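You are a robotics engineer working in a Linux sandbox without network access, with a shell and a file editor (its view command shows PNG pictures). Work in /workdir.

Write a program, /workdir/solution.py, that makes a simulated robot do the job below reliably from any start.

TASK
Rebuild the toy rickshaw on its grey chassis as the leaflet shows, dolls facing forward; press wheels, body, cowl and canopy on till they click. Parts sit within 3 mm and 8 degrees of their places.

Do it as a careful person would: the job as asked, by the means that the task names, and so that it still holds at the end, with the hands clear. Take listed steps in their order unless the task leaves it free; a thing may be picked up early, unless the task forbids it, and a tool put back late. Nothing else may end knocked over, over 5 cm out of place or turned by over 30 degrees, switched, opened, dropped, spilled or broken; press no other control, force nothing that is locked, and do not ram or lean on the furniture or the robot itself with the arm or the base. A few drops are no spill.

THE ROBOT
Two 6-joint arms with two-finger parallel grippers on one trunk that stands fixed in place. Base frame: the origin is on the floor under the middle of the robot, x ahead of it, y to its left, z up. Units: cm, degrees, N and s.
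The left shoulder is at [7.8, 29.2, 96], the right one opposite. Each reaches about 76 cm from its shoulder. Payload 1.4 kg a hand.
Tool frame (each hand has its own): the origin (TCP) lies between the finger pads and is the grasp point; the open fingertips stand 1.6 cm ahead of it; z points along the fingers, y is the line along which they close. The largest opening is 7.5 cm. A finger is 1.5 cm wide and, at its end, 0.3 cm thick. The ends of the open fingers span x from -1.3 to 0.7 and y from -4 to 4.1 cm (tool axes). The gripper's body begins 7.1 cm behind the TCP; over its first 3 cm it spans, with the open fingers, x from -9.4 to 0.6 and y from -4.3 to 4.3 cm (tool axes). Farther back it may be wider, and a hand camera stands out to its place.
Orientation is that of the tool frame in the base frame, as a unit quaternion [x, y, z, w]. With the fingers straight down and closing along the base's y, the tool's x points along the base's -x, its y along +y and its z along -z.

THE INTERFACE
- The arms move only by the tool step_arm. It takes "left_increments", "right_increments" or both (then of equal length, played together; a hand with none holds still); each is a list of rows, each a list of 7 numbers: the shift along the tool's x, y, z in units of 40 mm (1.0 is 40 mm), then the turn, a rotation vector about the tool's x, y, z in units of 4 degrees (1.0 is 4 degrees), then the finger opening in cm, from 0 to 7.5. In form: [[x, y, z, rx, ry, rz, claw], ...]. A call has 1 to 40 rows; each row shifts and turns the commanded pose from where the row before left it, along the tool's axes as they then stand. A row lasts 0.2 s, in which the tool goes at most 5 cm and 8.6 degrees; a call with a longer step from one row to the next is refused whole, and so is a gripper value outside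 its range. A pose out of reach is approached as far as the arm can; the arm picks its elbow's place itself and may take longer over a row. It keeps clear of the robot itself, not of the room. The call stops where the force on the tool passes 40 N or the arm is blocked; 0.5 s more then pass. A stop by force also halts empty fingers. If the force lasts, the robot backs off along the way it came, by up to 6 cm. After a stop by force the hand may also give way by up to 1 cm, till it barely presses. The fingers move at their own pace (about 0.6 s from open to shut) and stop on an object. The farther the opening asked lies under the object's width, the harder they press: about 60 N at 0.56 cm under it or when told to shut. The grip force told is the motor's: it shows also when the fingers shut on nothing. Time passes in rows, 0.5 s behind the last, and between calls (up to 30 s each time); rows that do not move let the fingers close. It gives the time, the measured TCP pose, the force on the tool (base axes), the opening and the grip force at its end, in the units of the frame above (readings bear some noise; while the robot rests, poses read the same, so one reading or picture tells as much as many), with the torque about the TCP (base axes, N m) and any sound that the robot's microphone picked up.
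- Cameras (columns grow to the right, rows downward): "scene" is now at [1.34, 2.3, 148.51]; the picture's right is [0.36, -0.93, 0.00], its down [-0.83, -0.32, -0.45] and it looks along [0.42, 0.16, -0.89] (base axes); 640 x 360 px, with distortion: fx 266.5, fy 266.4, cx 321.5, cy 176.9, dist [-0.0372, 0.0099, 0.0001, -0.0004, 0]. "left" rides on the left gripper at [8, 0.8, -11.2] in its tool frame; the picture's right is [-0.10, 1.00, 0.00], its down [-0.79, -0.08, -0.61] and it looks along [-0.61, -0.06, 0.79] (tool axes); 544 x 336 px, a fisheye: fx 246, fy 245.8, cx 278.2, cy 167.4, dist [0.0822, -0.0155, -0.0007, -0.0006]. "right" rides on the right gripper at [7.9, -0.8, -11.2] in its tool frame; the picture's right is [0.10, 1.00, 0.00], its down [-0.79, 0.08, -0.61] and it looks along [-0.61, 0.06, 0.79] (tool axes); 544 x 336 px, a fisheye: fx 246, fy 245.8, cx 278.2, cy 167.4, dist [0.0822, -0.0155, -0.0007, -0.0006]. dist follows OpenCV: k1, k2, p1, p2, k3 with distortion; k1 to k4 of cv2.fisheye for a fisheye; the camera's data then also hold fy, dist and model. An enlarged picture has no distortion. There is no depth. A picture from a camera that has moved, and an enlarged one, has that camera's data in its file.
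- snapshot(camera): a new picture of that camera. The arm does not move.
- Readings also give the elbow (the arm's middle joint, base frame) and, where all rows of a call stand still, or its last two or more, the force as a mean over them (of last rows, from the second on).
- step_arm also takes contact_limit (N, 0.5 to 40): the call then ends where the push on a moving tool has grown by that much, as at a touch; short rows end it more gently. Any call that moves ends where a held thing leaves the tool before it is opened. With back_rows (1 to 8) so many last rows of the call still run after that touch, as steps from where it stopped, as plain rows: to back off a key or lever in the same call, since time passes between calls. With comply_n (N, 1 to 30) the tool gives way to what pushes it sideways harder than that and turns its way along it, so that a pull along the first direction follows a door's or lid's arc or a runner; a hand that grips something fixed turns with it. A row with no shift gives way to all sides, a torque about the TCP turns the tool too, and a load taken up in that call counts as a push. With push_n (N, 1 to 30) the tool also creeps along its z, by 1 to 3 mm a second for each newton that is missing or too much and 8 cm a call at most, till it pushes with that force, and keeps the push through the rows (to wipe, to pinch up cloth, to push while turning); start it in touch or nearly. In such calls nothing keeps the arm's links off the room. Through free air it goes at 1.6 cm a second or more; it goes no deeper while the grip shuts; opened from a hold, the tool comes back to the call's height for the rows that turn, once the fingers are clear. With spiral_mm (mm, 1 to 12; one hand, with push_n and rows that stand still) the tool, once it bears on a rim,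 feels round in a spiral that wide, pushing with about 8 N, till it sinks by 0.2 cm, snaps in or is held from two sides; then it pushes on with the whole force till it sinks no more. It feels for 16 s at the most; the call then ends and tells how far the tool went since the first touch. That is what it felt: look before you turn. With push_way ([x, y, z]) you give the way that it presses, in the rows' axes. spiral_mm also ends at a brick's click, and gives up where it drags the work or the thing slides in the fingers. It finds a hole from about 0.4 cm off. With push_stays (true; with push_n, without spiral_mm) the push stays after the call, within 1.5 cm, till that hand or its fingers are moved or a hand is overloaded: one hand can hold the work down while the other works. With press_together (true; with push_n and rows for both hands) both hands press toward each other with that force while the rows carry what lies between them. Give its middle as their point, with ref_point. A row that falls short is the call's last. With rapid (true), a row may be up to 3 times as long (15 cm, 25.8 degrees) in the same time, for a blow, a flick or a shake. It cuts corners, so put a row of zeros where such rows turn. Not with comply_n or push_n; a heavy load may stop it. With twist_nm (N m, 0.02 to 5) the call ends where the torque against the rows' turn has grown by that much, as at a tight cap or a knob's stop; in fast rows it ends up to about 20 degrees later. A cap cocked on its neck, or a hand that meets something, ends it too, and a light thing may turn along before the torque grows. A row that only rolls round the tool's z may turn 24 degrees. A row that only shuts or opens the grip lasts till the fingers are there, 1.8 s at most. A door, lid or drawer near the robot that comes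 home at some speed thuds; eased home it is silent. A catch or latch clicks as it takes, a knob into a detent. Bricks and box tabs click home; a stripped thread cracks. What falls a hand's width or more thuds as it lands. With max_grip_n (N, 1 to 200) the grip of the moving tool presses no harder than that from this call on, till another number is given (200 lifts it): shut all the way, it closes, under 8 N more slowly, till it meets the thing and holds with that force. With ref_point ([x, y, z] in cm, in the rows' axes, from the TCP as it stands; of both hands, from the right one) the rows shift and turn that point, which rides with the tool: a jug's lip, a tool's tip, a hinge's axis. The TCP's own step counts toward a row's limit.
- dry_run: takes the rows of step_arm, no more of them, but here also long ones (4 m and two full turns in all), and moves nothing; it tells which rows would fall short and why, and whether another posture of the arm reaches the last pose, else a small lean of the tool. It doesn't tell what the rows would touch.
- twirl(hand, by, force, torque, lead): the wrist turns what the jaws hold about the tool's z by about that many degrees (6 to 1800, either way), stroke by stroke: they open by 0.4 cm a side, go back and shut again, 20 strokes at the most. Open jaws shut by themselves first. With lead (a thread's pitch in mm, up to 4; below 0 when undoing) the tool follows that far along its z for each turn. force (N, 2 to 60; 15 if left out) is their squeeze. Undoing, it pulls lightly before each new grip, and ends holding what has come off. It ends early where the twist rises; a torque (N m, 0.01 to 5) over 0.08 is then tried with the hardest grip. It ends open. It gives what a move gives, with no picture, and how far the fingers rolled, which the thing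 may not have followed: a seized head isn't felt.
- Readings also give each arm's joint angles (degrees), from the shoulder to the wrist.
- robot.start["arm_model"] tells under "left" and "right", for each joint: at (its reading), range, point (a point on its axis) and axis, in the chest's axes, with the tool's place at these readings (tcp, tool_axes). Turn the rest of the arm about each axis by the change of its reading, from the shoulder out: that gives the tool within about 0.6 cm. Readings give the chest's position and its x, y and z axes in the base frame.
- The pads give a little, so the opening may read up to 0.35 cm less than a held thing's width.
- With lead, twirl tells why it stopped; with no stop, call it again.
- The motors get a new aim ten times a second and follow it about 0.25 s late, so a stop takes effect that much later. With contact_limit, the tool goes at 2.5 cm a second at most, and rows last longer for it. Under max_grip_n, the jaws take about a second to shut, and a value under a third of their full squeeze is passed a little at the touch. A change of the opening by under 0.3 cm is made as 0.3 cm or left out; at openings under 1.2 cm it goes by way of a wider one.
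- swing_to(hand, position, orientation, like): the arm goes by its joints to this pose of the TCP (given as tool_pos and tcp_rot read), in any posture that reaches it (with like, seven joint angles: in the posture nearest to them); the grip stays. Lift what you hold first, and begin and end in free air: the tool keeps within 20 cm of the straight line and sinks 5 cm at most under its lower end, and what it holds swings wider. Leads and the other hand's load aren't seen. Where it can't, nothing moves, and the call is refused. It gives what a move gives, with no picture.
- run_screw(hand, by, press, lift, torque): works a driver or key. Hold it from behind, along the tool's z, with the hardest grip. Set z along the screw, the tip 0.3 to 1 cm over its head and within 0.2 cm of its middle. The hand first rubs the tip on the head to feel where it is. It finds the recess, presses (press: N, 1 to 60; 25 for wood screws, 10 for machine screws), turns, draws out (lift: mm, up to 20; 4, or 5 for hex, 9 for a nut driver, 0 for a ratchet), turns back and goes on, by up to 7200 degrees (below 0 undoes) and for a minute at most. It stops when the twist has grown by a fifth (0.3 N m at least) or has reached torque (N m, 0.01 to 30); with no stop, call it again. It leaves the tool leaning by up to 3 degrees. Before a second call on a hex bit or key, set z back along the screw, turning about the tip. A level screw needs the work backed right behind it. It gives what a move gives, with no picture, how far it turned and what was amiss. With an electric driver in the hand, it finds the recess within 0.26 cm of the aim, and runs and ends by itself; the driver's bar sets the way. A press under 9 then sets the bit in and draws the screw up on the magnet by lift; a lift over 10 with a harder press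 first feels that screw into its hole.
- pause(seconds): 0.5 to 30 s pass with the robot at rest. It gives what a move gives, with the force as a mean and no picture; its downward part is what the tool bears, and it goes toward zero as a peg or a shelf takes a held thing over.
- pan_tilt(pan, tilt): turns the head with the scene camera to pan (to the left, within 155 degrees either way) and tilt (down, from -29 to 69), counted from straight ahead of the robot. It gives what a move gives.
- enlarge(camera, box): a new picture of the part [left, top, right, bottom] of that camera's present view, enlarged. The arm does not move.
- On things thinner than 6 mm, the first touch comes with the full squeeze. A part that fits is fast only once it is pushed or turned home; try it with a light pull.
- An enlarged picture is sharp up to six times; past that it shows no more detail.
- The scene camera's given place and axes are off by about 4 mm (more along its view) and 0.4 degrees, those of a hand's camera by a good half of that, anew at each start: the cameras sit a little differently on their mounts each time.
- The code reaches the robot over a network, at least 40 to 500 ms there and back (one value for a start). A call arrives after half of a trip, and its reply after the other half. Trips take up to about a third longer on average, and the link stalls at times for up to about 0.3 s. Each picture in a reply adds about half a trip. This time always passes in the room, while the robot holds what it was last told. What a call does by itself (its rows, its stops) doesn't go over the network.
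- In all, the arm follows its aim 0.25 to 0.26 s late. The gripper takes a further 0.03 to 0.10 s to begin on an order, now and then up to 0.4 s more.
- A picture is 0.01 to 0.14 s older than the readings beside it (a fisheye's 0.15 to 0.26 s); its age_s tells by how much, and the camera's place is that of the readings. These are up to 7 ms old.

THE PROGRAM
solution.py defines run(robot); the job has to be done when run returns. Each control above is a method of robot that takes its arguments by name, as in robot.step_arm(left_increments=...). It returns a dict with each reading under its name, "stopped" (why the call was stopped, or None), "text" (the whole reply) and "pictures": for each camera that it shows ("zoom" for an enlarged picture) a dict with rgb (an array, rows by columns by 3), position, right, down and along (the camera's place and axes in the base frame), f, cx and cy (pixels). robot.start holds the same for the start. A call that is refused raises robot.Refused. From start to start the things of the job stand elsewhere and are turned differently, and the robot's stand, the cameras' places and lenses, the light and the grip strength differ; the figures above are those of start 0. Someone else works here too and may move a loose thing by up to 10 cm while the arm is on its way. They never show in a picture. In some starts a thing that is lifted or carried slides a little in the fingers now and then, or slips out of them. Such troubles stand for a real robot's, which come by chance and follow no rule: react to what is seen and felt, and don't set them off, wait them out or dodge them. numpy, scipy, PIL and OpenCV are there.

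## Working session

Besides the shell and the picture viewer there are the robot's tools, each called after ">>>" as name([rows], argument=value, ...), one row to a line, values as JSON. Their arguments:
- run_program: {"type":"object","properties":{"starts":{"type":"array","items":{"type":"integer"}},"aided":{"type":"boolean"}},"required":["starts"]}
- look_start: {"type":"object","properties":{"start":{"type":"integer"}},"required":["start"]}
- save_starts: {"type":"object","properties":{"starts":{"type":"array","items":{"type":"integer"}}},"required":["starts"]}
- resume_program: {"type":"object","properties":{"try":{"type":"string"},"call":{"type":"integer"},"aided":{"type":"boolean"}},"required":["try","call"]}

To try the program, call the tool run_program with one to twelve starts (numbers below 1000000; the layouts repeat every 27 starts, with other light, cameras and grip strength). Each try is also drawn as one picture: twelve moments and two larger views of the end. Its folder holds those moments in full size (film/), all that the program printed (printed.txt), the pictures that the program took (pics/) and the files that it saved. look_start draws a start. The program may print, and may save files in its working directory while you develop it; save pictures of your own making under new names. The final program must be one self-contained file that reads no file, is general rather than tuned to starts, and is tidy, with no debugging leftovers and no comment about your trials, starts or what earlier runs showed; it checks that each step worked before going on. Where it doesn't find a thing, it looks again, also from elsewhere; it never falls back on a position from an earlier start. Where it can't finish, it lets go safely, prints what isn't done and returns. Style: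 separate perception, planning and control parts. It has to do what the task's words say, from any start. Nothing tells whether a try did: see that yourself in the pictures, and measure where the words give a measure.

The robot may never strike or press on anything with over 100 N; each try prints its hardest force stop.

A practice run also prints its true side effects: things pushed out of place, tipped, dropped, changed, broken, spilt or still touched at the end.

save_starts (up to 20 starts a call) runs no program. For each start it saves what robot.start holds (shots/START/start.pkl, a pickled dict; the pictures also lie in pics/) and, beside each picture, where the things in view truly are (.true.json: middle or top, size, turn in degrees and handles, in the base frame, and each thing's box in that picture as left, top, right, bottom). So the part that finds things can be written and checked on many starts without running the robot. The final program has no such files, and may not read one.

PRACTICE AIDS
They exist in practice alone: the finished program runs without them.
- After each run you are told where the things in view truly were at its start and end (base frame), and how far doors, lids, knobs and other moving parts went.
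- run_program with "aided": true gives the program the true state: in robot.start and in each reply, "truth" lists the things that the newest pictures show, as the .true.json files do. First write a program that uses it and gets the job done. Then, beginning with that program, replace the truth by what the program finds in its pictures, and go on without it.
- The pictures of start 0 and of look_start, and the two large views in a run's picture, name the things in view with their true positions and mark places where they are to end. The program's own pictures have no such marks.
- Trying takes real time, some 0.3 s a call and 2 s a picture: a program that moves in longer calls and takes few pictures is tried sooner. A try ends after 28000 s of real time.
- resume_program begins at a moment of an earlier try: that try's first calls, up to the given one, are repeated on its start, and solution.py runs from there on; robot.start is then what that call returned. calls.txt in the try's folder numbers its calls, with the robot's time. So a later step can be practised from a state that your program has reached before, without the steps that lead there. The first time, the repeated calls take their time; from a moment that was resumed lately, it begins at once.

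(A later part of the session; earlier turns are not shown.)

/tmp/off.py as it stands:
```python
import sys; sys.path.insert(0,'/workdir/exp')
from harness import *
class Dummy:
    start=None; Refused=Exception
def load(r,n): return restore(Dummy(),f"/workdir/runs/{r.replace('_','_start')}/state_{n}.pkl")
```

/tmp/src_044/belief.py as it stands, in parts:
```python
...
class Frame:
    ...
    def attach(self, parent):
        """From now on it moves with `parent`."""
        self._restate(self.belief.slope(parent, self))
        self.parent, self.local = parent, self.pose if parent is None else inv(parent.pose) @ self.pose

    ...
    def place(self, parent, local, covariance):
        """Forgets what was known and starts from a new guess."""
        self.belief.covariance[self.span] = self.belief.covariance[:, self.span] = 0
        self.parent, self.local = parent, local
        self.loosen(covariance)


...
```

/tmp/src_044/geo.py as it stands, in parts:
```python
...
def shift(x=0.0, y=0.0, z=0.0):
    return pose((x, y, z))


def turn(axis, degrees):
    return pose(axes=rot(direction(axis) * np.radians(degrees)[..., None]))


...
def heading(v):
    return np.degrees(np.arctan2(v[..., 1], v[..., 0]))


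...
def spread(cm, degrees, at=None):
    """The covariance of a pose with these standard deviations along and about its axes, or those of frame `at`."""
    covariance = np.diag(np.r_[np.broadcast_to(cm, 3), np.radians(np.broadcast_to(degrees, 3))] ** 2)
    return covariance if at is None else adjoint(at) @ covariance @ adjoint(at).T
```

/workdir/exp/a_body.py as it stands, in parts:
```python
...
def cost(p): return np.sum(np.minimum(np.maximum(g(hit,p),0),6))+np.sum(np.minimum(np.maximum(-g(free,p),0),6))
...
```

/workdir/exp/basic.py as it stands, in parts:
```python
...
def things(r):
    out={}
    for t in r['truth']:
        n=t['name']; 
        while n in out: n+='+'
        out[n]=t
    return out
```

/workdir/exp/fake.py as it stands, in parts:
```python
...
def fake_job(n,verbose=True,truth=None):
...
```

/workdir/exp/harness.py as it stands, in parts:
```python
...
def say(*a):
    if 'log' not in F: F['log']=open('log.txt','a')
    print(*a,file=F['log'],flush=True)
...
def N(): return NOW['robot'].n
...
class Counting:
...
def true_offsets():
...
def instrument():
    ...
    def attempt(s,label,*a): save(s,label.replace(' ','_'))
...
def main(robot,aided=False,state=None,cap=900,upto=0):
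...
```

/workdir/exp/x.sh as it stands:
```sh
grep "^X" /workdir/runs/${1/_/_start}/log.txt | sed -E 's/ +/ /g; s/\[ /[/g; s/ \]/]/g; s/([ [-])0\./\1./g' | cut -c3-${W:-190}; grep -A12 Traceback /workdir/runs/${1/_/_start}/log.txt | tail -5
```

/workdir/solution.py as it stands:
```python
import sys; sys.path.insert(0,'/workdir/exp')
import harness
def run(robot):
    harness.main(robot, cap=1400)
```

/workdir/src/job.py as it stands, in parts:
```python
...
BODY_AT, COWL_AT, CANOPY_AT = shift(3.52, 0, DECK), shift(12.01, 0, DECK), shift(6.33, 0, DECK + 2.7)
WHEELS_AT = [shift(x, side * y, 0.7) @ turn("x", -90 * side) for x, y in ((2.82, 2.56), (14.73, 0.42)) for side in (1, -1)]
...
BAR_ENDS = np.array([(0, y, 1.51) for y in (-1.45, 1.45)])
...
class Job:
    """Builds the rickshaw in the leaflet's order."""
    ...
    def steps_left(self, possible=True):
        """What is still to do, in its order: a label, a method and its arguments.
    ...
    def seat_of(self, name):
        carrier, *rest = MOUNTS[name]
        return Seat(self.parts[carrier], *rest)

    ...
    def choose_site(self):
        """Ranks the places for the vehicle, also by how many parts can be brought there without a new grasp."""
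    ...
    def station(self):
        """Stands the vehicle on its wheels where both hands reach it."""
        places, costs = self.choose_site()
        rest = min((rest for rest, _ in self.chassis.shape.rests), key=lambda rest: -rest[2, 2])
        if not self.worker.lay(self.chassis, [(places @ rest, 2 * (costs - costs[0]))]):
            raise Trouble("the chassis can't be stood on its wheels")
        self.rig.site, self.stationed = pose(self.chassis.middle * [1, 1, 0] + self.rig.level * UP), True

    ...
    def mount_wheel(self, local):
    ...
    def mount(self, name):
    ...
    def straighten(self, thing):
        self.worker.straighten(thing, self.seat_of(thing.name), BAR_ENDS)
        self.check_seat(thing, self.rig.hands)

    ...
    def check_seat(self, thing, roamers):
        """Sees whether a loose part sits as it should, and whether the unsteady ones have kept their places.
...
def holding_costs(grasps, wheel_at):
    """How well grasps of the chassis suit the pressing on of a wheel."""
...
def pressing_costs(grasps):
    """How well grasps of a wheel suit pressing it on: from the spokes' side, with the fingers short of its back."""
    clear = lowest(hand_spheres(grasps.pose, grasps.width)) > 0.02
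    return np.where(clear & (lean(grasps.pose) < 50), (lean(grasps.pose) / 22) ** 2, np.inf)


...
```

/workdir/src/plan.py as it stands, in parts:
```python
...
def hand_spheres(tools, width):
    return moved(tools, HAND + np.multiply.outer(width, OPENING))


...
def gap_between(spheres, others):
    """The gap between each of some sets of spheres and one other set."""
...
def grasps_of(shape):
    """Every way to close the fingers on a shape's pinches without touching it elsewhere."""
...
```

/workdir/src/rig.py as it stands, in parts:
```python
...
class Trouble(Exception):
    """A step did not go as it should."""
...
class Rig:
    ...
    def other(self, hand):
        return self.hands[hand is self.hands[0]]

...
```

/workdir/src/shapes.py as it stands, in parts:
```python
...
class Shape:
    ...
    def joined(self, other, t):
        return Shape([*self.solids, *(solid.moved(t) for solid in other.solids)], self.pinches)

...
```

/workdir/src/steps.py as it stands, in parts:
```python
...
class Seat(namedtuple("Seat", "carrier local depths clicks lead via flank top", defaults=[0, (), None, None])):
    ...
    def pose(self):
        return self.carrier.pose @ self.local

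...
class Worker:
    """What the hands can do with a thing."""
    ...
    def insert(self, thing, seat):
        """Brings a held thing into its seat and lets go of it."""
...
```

```bash
cd /workdir; cat > /tmp/pop.py <<'E'
import sys; sys.path.insert(0,'/workdir/exp')
from fake import *
for n,k in ((3,0),(3,1),(7,0),(7,2)):
    robot,job=fake_job(n,False); job.choose_site()
    for w in WHEELS_AT: job.mount_wheel(w)
    job.station(); job.mount('body'); job.log.clear(); ch=job.chassis
    piece=list(job.pieces)[k]; local=job.pieces.pop(piece); piece.place(ch,shift(y=3*np.sign(local[1,3]))@local,spread(.1,1)); piece.attach(job.rig.table); job.rig.things.append(piece)
    ch.shape=functools.reduce(lambda whole, other: whole.joined(other.shape, job.pieces[other]), job.pieces, CHASSIS)
    print(n,k,[(np.round(r[2,:3],2).tolist(),round(s)) for r,s in ch.shape.rests])
    G=grasps_of(ch.shape); c=holding_costs(G,WHEELS_AT[k]); print('  holding',np.isfinite(c).sum(),c.min()+G.cost[c.argmin()],G.pose[c.argmin()][:3,2:].T)
    for i in range(3):
        lab,act,*a=job.steps_left()[0]
        try: act(*a); print('  ',lab,'ok',job.log)
        except Trouble as e: print('  ',lab,e,job.log)
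        job.log.clear()
E
python /tmp/pop.py 2>&1 | cut -c1-250
```

```text
3 0 [([0.05, -0.16, 0.99], 41), ([-0.19, -0.0, -0.98], 36), ([-0.19, -0.86, -0.48], 12), ([-0.19, 0.86, -0.48], 10), ([-0.12, 0.99, 0.12], 9), ([1.0, 0.0, -0.01], 8), ([-0.21, -0.68, -0.7], 3)]
  holding 107 8.206120653375834 [[ 0.    0.   -1.  ]
 [ 5.9   0.    1.82]]
   mount wheel 1 the hands can't meet ['tL:chassis', 'tR:wheel', 'pR:wheel', 'tR:wheel', 'pR:wheel']
   mount wheel 1 the hands can't meet ['tR:wheel', 'pR:wheel']
   mount wheel 1 the hands can't meet ['tR:wheel', 'pR:wheel']
3 1 [([0.05, 0.16, 0.99], 42), ([-0.19, 0.0, -0.98], 36), ([-0.19, 0.86, -0.48], 12), ([-0.19, -0.86, -0.48], 10), ([-0.12, -0.98, 0.13], 10), ([1.0, 0.0, -0.01], 8), ([-0.21, 0.68, -0.7], 3)]
  holding 107 8.206120653375834 [[ 0.    0.   -1.  ]
 [ 5.9   0.    1.82]]
   mount wheel 2 the hands can't meet ['tR:chassis', 'tL:wheel', 'pL:wheel', 'tL:wheel', 'pL:wheel']
   mount wheel 2 the hands can't meet ['tL:wheel', 'pL:wheel']
   mount wheel 2 the hands can't meet ['tL:wheel', 'pL:wheel']
7 0 [([0.05, -0.16, 0.99], 42), ([-0.19, 0.0, -0.98], 36), ([-0.19, -0.86, -0.48], 12), ([-0.19, 0.86, -0.48], 10), ([-0.12, 0.98, 0.13], 10), ([1.0, 0.0, -0.01], 8), ([-0.21, -0.68, -0.7], 3)]
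  holding 107 8.206120653375834 [[ 0.    0.   -1.  ]
 [ 5.9   0.    1.82]]
   mount wheel 1 the hands can't meet ['tL:chassis', 'tR:wheel', 'pR:wheel', 'tR:wheel', 'pR:wheel']
   mount wheel 1 the hands can't meet ['tR:wheel', 'pR:wheel']
   mount wheel 1 the hands can't meet ['tR:wheel', 'pR:wheel']
7 2 [([0.0, -0.0, 1.0], 49), ([-0.19, 0.0, -0.98], 32), ([-0.12, 0.98, 0.13], 12), ([-0.12, -0.99, 0.12], 11), ([-0.2, -0.86, -0.47], 9), ([-0.19, 0.86, -0.48], 9), ([1.0, 0.0, -0.01], 9)]
  holding 155 3.8042448019970267 [[ 0.    0.    1.  ]
 [11.6   0.   -0.45]]
   mount wheel 3 ok ['tL:chassis', 'tR:wheel', 'pR:wheel', 'tR:wheel']
   stand the chassis on its wheels ok ['pL:chassis']
   mount the cowl ok ['tR:cowl']
```

```bash
cd /workdir; cat > /tmp/pop2.py <<'E'
import sys; sys.path.insert(0,'/workdir/exp')
from fake import *
sh=CHASSIS.joined(BODY,BODY_AT)
for w in WHEELS_AT[1:]: sh=sh.joined(WHEEL,w)
local=WHEELS_AT[0]; G=grasps_of(WHEEL); c=pressing_costs(G)+G.cost; ok=np.flatnonzero(np.isfinite(c)&(np.abs(G.pose[:,1,1])>.99)&(G.pose[:,1,1]>0))
H=grasps_of(sh); hc=holding_costs(H,local)+H.cost; hs=np.argsort(hc)[:1].tolist()+[i for i in np.argsort(hc) if H.pose[i,2,2]>0][:1]
print([(H.pose[i,:3,3],H.pose[i,:3,2],H.pose[i,:3,0],hc[i]) for i in hs])
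for i in ok[np.argsort(c[ok])][:8]:
    P=G.pose[i]; print('cost %.1f'%c[i],P[:3,3],P[:3,2])
    for a in (0,10,170,180,190,350,90,270):
        spin=turn('z',a+90-heading(P[:3,1])); T=local@spin@P
        print('    ',a,'y',T[:3,1],'arch %.2f'%sh.gap(np.eye(4),hand_spheres(T,3.31+TIGHT)),'hands',['%.2f'%gap_between(hand_spheres(T,4.1),hand_spheres(H.pose[j],4.9)) for j in hs]) if i==ok[np.argsort(c[ok])][0] else None
    best=max((sh.gap(np.eye(4),hand_spheres(local@turn('z',a)@P,3.31+TIGHT)),a) for a in range(0,360,5)); print('   best',best)
E
python /tmp/pop2.py 2>&1 | cut -c1-250
```

```text
[(array([ 5.88,  0.  , -0.02]), array([-0.,  0.,  1.]), array([-1.,  0., -0.]), np.float64(6.114232978435278)), (array([ 5.88,  0.  , -0.02]), array([-0.,  0.,  1.]), array([-1.,  0., -0.]), np.float64(6.114232978435278))]
cost 1.0 [0.  0.  1.6] [ 0.  0. -1.]
     0 y [ 0.  0. -1.] arch -0.29 hands ['1.02', '1.02']
     10 y [-0.17  0.   -0.98] arch -0.28 hands ['1.24', '1.24']
     170 y [-0.17 -0.    0.98] arch -0.28 hands ['1.20', '1.20']
     180 y [ 0. -0.  1.] arch -0.29 hands ['1.56', '1.56']
     190 y [ 0.17 -0.    0.98] arch -0.28 hands ['1.95', '1.95']
     350 y [ 0.17  0.   -0.98] arch -0.28 hands ['0.85', '0.85']
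     90 y [-1.  0. -0.] arch 0.14 hands ['0.08', '0.08']
     270 y [ 1.  0. -0.] arch -0.12 hands ['0.10', '0.10']
   best (np.float64(0.1350000667572021), 90)
cost 1.2 [ 0.16 -0.    1.59] [-0.16  0.   -0.99]
   best (np.float64(0.09786470413208005), 90)
cost 2.0 [ 0.27 -0.    1.77] [ 0.  0. -1.]
   best (np.float64(0.3049999046325683), 90)
cost 2.2 [ 0.08 -0.    1.8 ] [ 0.16 -0.   -0.99]
   best (np.float64(0.27450140172784976), 90)
cost 2.2 [ 0.46 -0.    1.71] [-0.16  0.   -0.99]
   best (np.float64(0.22353442192077633), 95)
cost 2.5 [-0.1   0.    1.77] [ 0.  0. -1.]
   best (np.float64(0.12379246198214017), 90)
cost 2.7 [-0.29  0.    1.74] [ 0.16 -0.   -0.99]
   best (np.float64(0.0430632158426138), 90)
cost 2.7 [ 0.09 -0.    1.77] [-0.16  0.   -0.99]
   best (np.float64(0.1378010889200064), 90)
```

```bash
cd /workdir
cat > /tmp/x45.py <<'E'
import sys; sys.path.insert(0,'/workdir/exp')
import harness
from harness import *
def run(robot):
    press,finish,count=Worker.press_on,Job.finish,[0]
    def press_on(self,*a):
        count[0]+=1
        if count[0]<=2: raise Trouble('X again')
        return press(self,*a)
    def finish_(job):
        if not job.steps_left(possible=False):
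            say('X built',N(),true_offsets())
            for spin in (15,-15):
                bar,seat=job.parts['handlebar'],job.seat_of('handlebar')
                try:
                    job.worker.straighten(bar,seat._replace(local=seat.local@turn('z',spin)),BAR_ENDS); job.check_seat(bar,job.rig.hands)
                except Trouble as e: say('X force',e)
                say('X forced',N(),true_offsets()); smooth=True
                for k in range(3):
                    if job.steps_left(): smooth=job.attempt(job.steps_left()[0][0],smooth,1); say('X after',N(),true_offsets())
        finish(job)
    Worker.press_on,Job.finish=press_on,finish_
    harness.main(robot,cap=1500)
E
cp /tmp/x45.py solution.py; python -c "
import sys; sys.path.insert(0,'/workdir'); import solution; print('ok')"; python - <<'E'
exec(open('/tmp/off.py').read())
import harness; instrument(); print('instrumented')
E
```

```text
ok
instrumented
```

```bash
cd /workdir; cat solution.py; ls; ls src; wc -l src/*.py
```

```text
import sys; sys.path.insert(0,'/workdir/exp')
import harness
from harness import *
def run(robot):
    press,finish,count=Worker.press_on,Job.finish,[0]
    def press_on(self,*a):
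        count[0]+=1
        if count[0]<=2: raise Trouble('X again')
        return press(self,*a)
    def finish_(job):
        if not job.steps_left(possible=False):
            say('X built',N(),true_offsets())
            for spin in (15,-15):
                bar,seat=job.parts['handlebar'],job.seat_of('handlebar')
                try:
                    job.worker.straighten(bar,seat._replace(local=seat.local@turn('z',spin)),BAR_ENDS); job.check_seat(bar,job.rig.hands)
                except Trouble as e: say('X force',e)
                say('X forced',N(),true_offsets()); smooth=True
                for k in range(3):
                    if job.steps_left(): smooth=job.attempt(job.steps_left()[0][0],smooth,1); say('X after',N(),true_offsets())
        finish(job)
    Worker.press_on,Job.finish=press_on,finish_
    harness.main(robot,cap=1500)
exp
old
pics
runs
shots
solution.py
src
start0
__pycache__
belief.py
eyes.py
geo.py
job.py
kin.py
parts.py
plan.py
rig.py
scout.py
shapes.py
spot.py
steps.py
vision.py
   170 src/belief.py
   109 src/eyes.py
   117 src/geo.py
   327 src/job.py
    75 src/kin.py
   141 src/parts.py
   526 src/plan.py
   242 src/rig.py
   282 src/scout.py
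   184 src/shapes.py
   248 src/spot.py
   522 src/steps.py
   287 src/vision.py
  3230 total
```

>>> run_program(starts=[12,13,14,15,16,57], aided=true)

```text
start 12: the program ran to its end; ended at 1390 s after 1021 calls; force stops 0; side effects: none; picture: runs/045_start12/film.png
truly, at the start (base frame, cm): rickshaw chassis middle [52.8, 9.1, 75.0], turned 92.0 degrees; rear bench middle [54.8, 38.5, 76.4], turned -95.0 degrees; passenger doll middle [54.0, 30.5, 76.4], turned -95.0 degrees; driver seat middle [42.7, -5.4, 76.0], turned -90.0 degrees; driver doll middle [46.2, -15.3, 76.4], turned 38.0 degrees; handlebar middle [56.7, -12.0, 75.7], turned 94.0 degrees; toy suitcase middle [39.5, -30.0, 75.2], turned -178.0 degrees; rickshaw wheel middle [45.8, 50.8, 74.9], turned -95.0 degrees; rickshaw wheel middle [45.2, 43.8, 74.9], turned -95.0 degrees; rickshaw wheel middle [44.6, 36.9, 74.9], turned -95.0 degrees; rickshaw wheel middle [44.0, 29.9, 74.9], turned -95.0 degrees; rear body middle [55.6, 48.0, 76.0], turned -95.0 degrees; front cowl middle [52.9, -6.7, 75.7], turned -90.0 degrees; rickshaw canopy middle [51.5, -31.8, 77.5], turned -125.0 degrees; white parts tray middle [47.9, -16.5, 74.8], turned -90.0 degrees; cream parts tray middle [50.7, 39.8, 74.7], turned -95.0 degrees
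truly, at the end (base frame, cm): rickshaw chassis middle [39.7, 8.2, 76.0], turned -178.0 degrees; rear bench middle [45.4, 8.3, 79.1], turned -178.0 degrees; passenger doll middle [45.0, 8.3, 80.4], turned -177.0 degrees; driver seat middle [38.7, 8.2, 77.8], turned -178.0 degrees; driver doll middle [38.5, 8.2, 80.2], turned -179.0 degrees; handlebar middle [36.2, 8.1, 79.3], turned -176.0 degrees; toy suitcase middle [42.7, 8.3, 85.3], turned 2.0 degrees; rickshaw wheel middle [32.6, 8.9, 75.7], turned 2.0 degrees; rickshaw wheel middle [32.7, 6.9, 75.7], turned 2.0 degrees; rickshaw wheel middle [44.4, 11.4, 75.7], turned 2.0 degrees; rickshaw wheel middle [44.6, 5.2, 75.7], turned 2.0 degrees; rear body middle [43.9, 8.3, 77.8], turned -178.0 degrees; front cowl middle [34.2, 8.0, 77.5], turned -178.0 degrees; rickshaw canopy middle [41.0, 8.2, 82.1], turned -178.0 degrees; cream parts tray middle [50.7, 39.8, 74.7], turned -95.0 degrees; white parts tray middle [47.9, -16.5, 74.8], turned -90.0 degrees
/workdir/src/spot.py:14: RuntimeWarning: divide by zero encountered in divide
  return np.exp(-0.5 * misfit) * np.clip(norm(seen)[..., None] / norm(wanted) * 4 - 0.8, 0, 1)

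start 13: the program ran to its end; ended at 1446 s after 1109 calls; force stops 0; side effects: none; picture: runs/045_start13/film.png
truly, at the start (base frame, cm): rickshaw chassis middle [42.0, 6.2, 75.0], turned -96.0 degrees; rear bench middle [53.5, 32.8, 76.4], turned -87.0 degrees; passenger doll middle [53.9, 24.8, 76.4], turned -87.0 degrees; driver seat middle [41.9, -10.2, 76.0], turned -89.0 degrees; driver doll middle [59.8, -21.1, 76.0], turned 38.0 degrees; handlebar middle [44.9, -16.3, 75.7], turned 158.0 degrees; toy suitcase middle [42.1, -31.4, 75.2], turned -89.0 degrees; rickshaw wheel middle [43.0, 43.8, 74.9], turned -87.0 degrees; rickshaw wheel middle [43.3, 36.8, 74.9], turned -87.0 degrees; rickshaw wheel middle [43.6, 29.8, 74.9], turned -87.0 degrees; rickshaw wheel middle [43.9, 22.8, 74.9], turned -87.0 degrees; rear body middle [53.1, 42.4, 76.0], turned -87.0 degrees; front cowl middle [52.2, -11.4, 75.7], turned -89.0 degrees; rickshaw canopy middle [53.2, -30.0, 77.5], turned 4.0 degrees; white parts tray middle [47.2, -21.3, 74.8], turned -89.0 degrees; cream parts tray middle [49.3, 33.6, 74.7], turned -87.0 degrees
truly, at the end (base frame, cm): rickshaw chassis middle [40.3, 3.7, 76.0], turned -179.0 degrees; rear bench middle [46.0, 3.8, 79.1], turned -180.0 degrees; passenger doll middle [45.6, 3.8, 80.4], turned -179.0 degrees; driver seat middle [39.3, 3.6, 77.8], turned -179.0 degrees; driver doll middle [39.1, 3.6, 80.2], turned 180.0 degrees; handlebar middle [36.8, 3.6, 79.4], turned 179.0 degrees; toy suitcase middle [43.4, 3.8, 85.3], turned 1.0 degrees; rickshaw wheel middle [33.3, 4.5, 75.7], turned 1.0 degrees; rickshaw wheel middle [33.3, 2.6, 75.7], turned 1.0 degrees; rickshaw wheel middle [45.0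, 6.9, 75.7], turned -179.0 degrees; rickshaw wheel middle [45.1, 0.7, 75.7], turned -179.0 degrees; rear body middle [44.5, 3.8, 77.8], turned -179.0 degrees; front cowl middle [34.8, 3.6, 77.6], turned -178.0 degrees; rickshaw canopy middle [41.7, 3.7, 82.1], turned -179.0 degrees; cream parts tray middle [48.9, 33.4, 74.7], turned -88.0 degrees; white parts tray middle [47.2, -21.3, 74.8], turned -89.0 degrees
/workdir/src/spot.py:14: RuntimeWarning: divide by zero encountered in divide
  return np.exp(-0.5 * misfit) * np.clip(norm(seen)[..., None] / norm(wanted) * 4 - 0.8, 0, 1)

start 14: the program ran to its end; ended at 1550 s after 1211 calls; force stops 0; side effects: none; picture: runs/045_start14/film.png
truly, at the start (base frame, cm): rickshaw chassis middle [40.7, 1.8, 75.0], turned -96.0 degrees; rear bench middle [55.6, 31.2, 76.4], turned -85.0 degrees; passenger doll middle [56.3, 23.3, 76.4], turned -85.0 degrees; driver seat middle [44.2, -16.7, 76.0], turned -99.0 degrees; driver doll middle [46.0, -31.8, 76.4], turned -9.0 degrees; handlebar middle [57.0, -28.6, 74.9], turned 101.0 degrees; toy suitcase middle [44.0, -36.2, 75.2], turned -156.0 degrees; rickshaw wheel middle [44.6, 41.8, 74.9], turned -85.0 degrees; rickshaw wheel middle [45.2, 34.8, 74.9], turned -85.0 degrees; rickshaw wheel middle [45.8, 27.8, 74.9], turned -85.0 degrees; rickshaw wheel middle [46.5, 20.8, 74.9], turned -85.0 degrees; rear body middle [54.7, 40.8, 76.0], turned -85.0 degrees; front cowl middle [54.1, -19.5, 75.7], turned -99.0 degrees; rickshaw canopy middle [51.7, -34.9, 77.6], turned -99.0 degrees; white parts tray middle [47.7, -28.5, 74.8], turned -99.0 degrees; cream parts tray middle [51.3, 31.8, 74.7], turned -85.0 degrees
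truly, at the end (base frame, cm): rickshaw chassis middle [44.4, -0.3, 76.0], turned 165.0 degrees; rear bench middle [49.9, -1.9, 79.1], turned 165.0 degrees; passenger doll middle [49.5, -1.8, 80.4], turned 169.0 degrees; driver seat middle [43.3, 0.0, 77.8], turned 165.0 degrees; driver doll middle [43.1, 0.0, 80.2], turned 165.0 degrees; handlebar middle [41.0, 0.6, 79.4], turned -56.0 degrees; toy suitcase middle [47.3, -1.1, 85.3], turned -15.0 degrees; rickshaw wheel middle [37.8, 2.4, 75.7], turned -15.0 degrees; rickshaw wheel middle [37.3, 0.6, 75.7], turned 165.0 degrees; rickshaw wheel middle [49.8, 1.4, 75.7], turned 165.0 degrees; rickshaw wheel middle [48.2, -4.5, 75.7], turned -15.0 degrees; rear body middle [48.4, -1.4, 77.8], turned 165.0 degrees; front cowl middle [39.1, 1.1, 77.6], turned 165.0 degrees; rickshaw canopy middle [45.6, -0.7, 82.1], turned 165.0 degrees; white parts tray middle [47.7, -28.5, 74.8], turned -99.0 degrees; cream parts tray middle [51.3, 31.8, 74.7], turned -85.0 degrees
/workdir/src/spot.py:14: RuntimeWarning: divide by zero encountered in divide
  return np.exp(-0.5 * misfit) * np.clip(norm(seen)[..., None] / norm(wanted) * 4 - 0.8, 0, 1)

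start 15: the program ran to its end; ended at 2210 s after 1271 calls; force stops 0; side effects: none; picture: runs/045_start15/film.png
truly, at the start (base frame, cm): rickshaw chassis middle [49.6, 18.3, 75.0], turned -14.0 degrees; rear bench middle [60.6, 44.4, 76.4], turned -81.0 degrees; passenger doll middle [61.8, 36.5, 76.4], turned -81.0 degrees; driver seat middle [47.6, -3.0, 76.0], turned -92.0 degrees; driver doll middle [60.6, -10.5, 76.4], turned 57.0 degrees; handlebar middle [44.9, -20.7, 75.7], turned -61.0 degrees; toy suitcase middle [50.4, -21.5, 75.2], turned -119.0 degrees; rickshaw wheel middle [49.0, 54.2, 74.9], turned -81.0 degrees; rickshaw wheel middle [50.1, 47.3, 74.9], turned -81.0 degrees; rickshaw wheel middle [51.1, 40.4, 74.9], turned -81.0 degrees; rickshaw wheel middle [52.2, 33.5, 74.9], turned -81.0 degrees; rear body middle [59.2, 53.9, 76.0], turned -81.0 degrees; front cowl middle [57.7, -4.6, 75.7], turned -92.0 degrees; rickshaw canopy middle [57.1, -20.4, 77.6], turned 88.0 degrees; cream parts tray middle [56.3, 44.7, 74.7], turned -81.0 degrees; white parts tray middle [52.5, -14.3, 74.8], turned -92.0 degrees
truly, at the end (base frame, cm): rickshaw chassis middle [45.8, 10.1, 76.0], turned 177.0 degrees; rear bench middle [51.5, 9.8, 79.1], turned 177.0 degrees; passenger doll middle [51.1, 9.8, 80.4], turned 177.0 degrees; driver seat middle [44.7, 10.2, 77.8], turned 178.0 degrees; driver doll middle [44.6, 10.1, 80.2], turned 177.0 degrees; handlebar middle [42.4, 10.4, 79.4], turned -44.0 degrees; toy suitcase middle [48.9, 9.9, 85.3], turned 177.0 degrees; rickshaw wheel middle [38.8, 11.4, 75.7], turned -3.0 degrees; rickshaw wheel middle [38.7, 9.5, 75.7], turned -3.0 degrees; rickshaw wheel middle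 [50.7, 12.9, 75.7], turned -3.0 degrees; rickshaw wheel middle [50.4, 6.8, 75.7], turned -3.0 degrees; rear body middle [50.0, 9.9, 77.8], turned 177.0 degrees; front cowl middle [40.3, 10.4, 77.6], turned 177.0 degrees; rickshaw canopy middle [47.2, 10.0, 82.1], turned 177.0 degrees; cream parts tray middle [56.3, 44.7, 74.7], turned -81.0 degrees; white parts tray middle [52.5, -14.3, 74.8], turned -92.0 degrees
/workdir/src/spot.py:14: RuntimeWarning: divide by zero encountered in divide
  return np.exp(-0.5 * misfit) * np.clip(norm(seen)[..., None] / norm(wanted) * 4 - 0.8, 0, 1)

start 16: the program ran to its end; ended at 1372 s after 994 calls; force stops 0; side effects: none; picture: runs/045_start16/film.png
truly, at the start (base frame, cm): rickshaw chassis middle [47.8, 7.0, 75.0], turned 69.0 degrees; rear bench middle [48.2, 32.5, 76.4], turned -98.0 degrees; passenger doll middle [47.2, 24.6, 76.4], turned -98.0 degrees; driver seat middle [37.6, -8.1, 76.0], turned -88.0 degrees; driver doll middle [36.4, -18.6, 76.4], turned 73.0 degrees; toy suitcase middle [42.3, -32.3, 75.2], turned -161.0 degrees; rickshaw wheel middle [39.8, 45.2, 74.9], turned -98.0 degrees; rickshaw wheel middle [38.9, 38.3, 74.9], turned -98.0 degrees; rickshaw wheel middle [38.0, 31.4, 74.9], turned -98.0 degrees; rickshaw wheel middle [37.0, 24.4, 74.9], turned -98.0 degrees; rear body middle [49.5, 42.1, 76.0], turned -98.0 degrees; front cowl middle [47.8, -9.0, 75.7], turned -88.0 degrees; rickshaw canopy middle [48.3, -24.6, 77.6], turned -88.0 degrees; white parts tray middle [43.1, -19.0, 74.8], turned -88.0 degrees; rickshaw leaflet middle [67.4, -16.4, 87.3], turned -86.0 degrees; cream parts tray middle [44.2, 34.1, 74.7], turned -98.0 degrees
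truly, at the end (base frame, cm): rickshaw chassis middle [35.0, 5.7, 76.0], turned -175.0 degrees; rear bench middle [40.6, 6.3, 79.1], turned -174.0 degrees; passenger doll middle [40.2, 6.2, 80.4], turned -174.0 degrees; driver seat middle [33.9, 5.7, 77.8], turned -175.0 degrees; driver doll middle [33.8, 5.7, 80.2], turned -174.0 degrees; handlebar middle [31.5, 5.4, 79.4], turned 139.0 degrees; toy suitcase middle [37.9, 6.0, 85.3], turned 5.0 degrees; rickshaw wheel middle [27.8, 6.1, 75.7], turned 5.0 degrees; rickshaw wheel middle [28.0, 4.2, 75.7], turned 5.0 degrees; rickshaw wheel middle [39.4, 9.2, 75.7], turned -175.0 degrees; rickshaw wheel middle [40.0, 3.1, 75.7], turned 5.0 degrees; rear body middle [39.1, 6.1, 77.8], turned -175.0 degrees; front cowl middle [29.5, 5.3, 77.6], turned -175.0 degrees; rickshaw canopy middle [36.3, 5.9, 82.1], turned -175.0 degrees; cream parts tray middle [44.2, 34.1, 74.7], turned -98.0 degrees; white parts tray middle [43.1, -19.0, 74.8], turned -88.0 degrees
/workdir/src/spot.py:14: RuntimeWarning: divide by zero encountered in divide
  return np.exp(-0.5 * misfit) * np.clip(norm(seen)[..., None] / norm(wanted) * 4 - 0.8, 0, 1)

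start 57: the program ran to its end; ended at 2333 s after 1407 calls; force stops 0; side effects: none; picture: runs/045_start57/film.png
truly, at the start (base frame, cm): rickshaw chassis middle [49.1, 14.6, 75.0], turned 33.0 degrees; rear bench middle [63.6, 39.1, 76.4], turned -92.0 degrees; passenger doll middle [63.3, 31.1, 76.4], turned -92.0 degrees; driver seat middle [52.4, -7.9, 76.0], turned -93.0 degrees; driver doll middle [72.4, -21.3, 76.0], turned -57.0 degrees; handlebar middle [66.4, -26.4, 75.7], turned 50.0 degrees; toy suitcase middle [49.2, -16.7, 75.2], turned -18.0 degrees; rickshaw wheel middle [53.9, 50.9, 74.9], turned -92.0 degrees; rickshaw wheel middle [53.7, 43.9, 74.9], turned -92.0 degrees; rickshaw wheel middle [53.5, 36.9, 74.9], turned -92.0 degrees; rickshaw wheel middle [53.3, 29.9, 74.9], turned -92.0 degrees; rear body middle [63.8, 48.8, 76.0], turned -92.0 degrees; front cowl middle [62.5, -9.8, 75.7], turned -93.0 degrees; rickshaw canopy middle [48.0, -31.0, 77.5], turned -106.0 degrees; cream parts tray middle [59.4, 40.3, 74.7], turned -92.0 degrees; white parts tray middle [57.0, -19.3, 74.8], turned -93.0 degrees
truly, at the end (base frame, cm): rickshaw chassis middle [50.8, 6.3, 76.0], turned -178.0 degrees; rear bench middle [56.4, 6.5, 79.1], turned -178.0 degrees; passenger doll middle [56.1, 6.4, 80.4], turned -180.0 degrees; driver seat middle [49.7, 6.2, 77.8], turned -177.0 degrees; driver doll middle [49.5, 6.2, 80.2], turned -176.0 degrees; handlebar middle [50.7, 11.8, 75.3], turned -44.0 degrees; toy suitcase middle [49.2, -16.7, 75.2], turned -18.0 degrees; rickshaw wheel middle [43.7, 7.0, 75.7], turned 2.0 degrees; rickshaw wheel middle [43.7, 5.0, 75.7], turned 2.0 degrees; rickshaw wheel middle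 [55.6, 3.3, 75.7], turned 2.0 degrees; rear body middle [54.9, 6.4, 77.8], turned -178.0 degrees; front cowl middle [45.3, 6.1, 77.6], turned -178.0 degrees; rickshaw canopy middle [48.5, 17.7, 77.2], turned 179.0 degrees; cream parts tray middle [59.4, 40.3, 74.7], turned -92.0 degrees; white parts tray middle [57.0, -19.3, 74.8], turned -93.0 degrees
/workdir/src/spot.py:14: RuntimeWarning: divide by zero encountered in divide
  return np.exp(-0.5 * misfit) * np.clip(norm(seen)[..., None] / norm(wanted) * 4 - 0.8, 0, 1)
```

```bash
cd /workdir; for s in 12 13 14 15 16 57; do echo == $s; bash exp/x.sh 045_$s | cut -c1-330; done; cat exp/lg.sh
```

```text
== 12
built 907 sea [-.3 -. -.] y0 ben y0 han y0 dri y0 pas y1 can y0 sui y0
forced 928 sea [-.3 -. -.] y0 ben y0 han y21 dri y0 pas y1 can y0 sui y0
after 948 sea [-.3 -. -.] y0 ben y0 han y-4 dri y0 pas y1 can y0 sui y0
forced 974 sea [-.3 -. -.] y0 ben y0 han y-24 dri y0 pas y1 can y0 sui y0
after 995 sea [-.3 -. -.] y0 ben y0 han y6 dri y0 pas y1 can y0 sui y0
after 1019 sea [-.3 -. -.] y0 ben y0 han y2 dri y-1 pas y1 can y0 sui y0
== 13
built 1003 sea [-.3 .1 -.] y0 ben y-1 han y0 dri y-1 pas y0 can y0 sui y0
forced 1028 sea [-.3 .1 -.] y0 ben y-1 han y14 dri y-1 pas y0 can y0 sui y0
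after 1057 sea [-.3 .1 -.] y0 ben y-1 han y-1 dri y-1 pas y0 can y0 sui y0
forced 1080 sea [-.3 .1 -.] y0 ben y-1 han y-16 dri y-1 pas y0 can y0 sui y0
after 1107 sea [-.3 .1 -.] y0 ben y-1 han y-2 dri y-1 pas y0 can y0 sui y0
== 14
built 1134 sea y1 ben y0 han y-2 dri y0 pas y4 can y1 sui y1
forced 1157 sea y1 ben y0 han y16 dri y0 pas y4 can y1 sui y1
after 1180 sea y1 ben y0 han y0 dri y0 pas y4 can y1 sui y1
forced 1209 sea y0 ben y0 han y-41 dri y0 pas y4 can y0 sui y0
after 1209 sea y0 ben y0 han y-41 dri y0 pas y4 can y0 sui y0
after 1209 sea y0 ben y0 han y-41 dri y0 pas y4 can y0 sui y0
after 1209 sea y0 ben y0 han y-41 dri y0 pas y4 can y0 sui y0
== 15
built 1199 sea [-.2 .1 -.] y1 ben y0 han y0 dri y1 pas y0 can y0 sui y0
forced 1221 sea [-.2 .1 -.] y1 ben y0 han y15 dri y1 pas y0 can y0 sui y0
after 1244 sea [-.2 .1 -.] y1 ben y0 han y1 dri y1 pas y0 can y0 sui y0
forced 1269 sea y1 ben y0 han y-41 dri y0 pas y0 can y0 sui y0
after 1269 sea y1 ben y0 han y-41 dri y0 pas y0 can y0 sui y0
after 1269 sea y1 ben y0 han y-41 dri y0 pas y0 can y0 sui y0
after 1269 sea y1 ben y0 han y-41 dri y0 pas y0 can y0 sui y0
== 16
built 904 sea [-.3 -. -.] y0 ben y2 han y1 dri y1 pas y2 can y0 sui y0
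forced 928 sea [-.3 -. -.] y0 ben y2 han y20 dri y1 pas y2 can y0 sui y0
after 951 sea [-.3 -. -.] y0 ben y2 han y1 dri y1 pas y2 can y0 sui y0
forced 981 sea [-.3 -. -.] y0 ben y2 han y-43 dri [-.2 -.1 -.] y1 pas y2 can y0 sui y0
after 992 sea [-.2 -.1 -.] y0 ben y1 han y-46 t3 dri y1 pas y1 can y0 sui y0
after 992 sea [-.2 -.1 -.] y0 ben y1 han y-46 t3 dri y1 pas y1 can y0 sui y0
after 992 sea [-.2 -.1 -.] y0 ben y1 han y-46 t3 dri y1 pas y1 can y0 sui y0
== 57
# lg.sh RUN_START [from to]  summary, or the full log between two calls
f=/workdir/runs/${1/_/_start}/log.txt
if [ -z "$2" ]; then echo "== $1"; grep -E "CHECKPOINT|PRINT|STOP|SOUND|MISSED|BLOCKED|SHORT|Error|END|CHEAT|  put |hand_over|pushed.*False" $f | sed -E 's/CHECKPOINT/CP/; s/ clock.*//; s/ +/ /g; s/ at \[.*//; s/ ag .*//; s/Trying to [^:]*://; s/PRINT/!!/' | cut -c1-${W:-70} | awk '{printf "%s%s",($1=="CP"?"\n":" |"),$0}' | cut -c1-${L:-600}; echo
else awk -v a=$2 -v b=$3 '{for(i=1;i<=NF&&i<5;i++) if($i ~ /^[0-9]+$/){n=$i;break}; if(n>=a&&n<=b) print}' $f | sed -E 's/ +/ /g; s/\[ /[/g; s/ \]/]/g' | cut -c1-${W:-170}; fi
```

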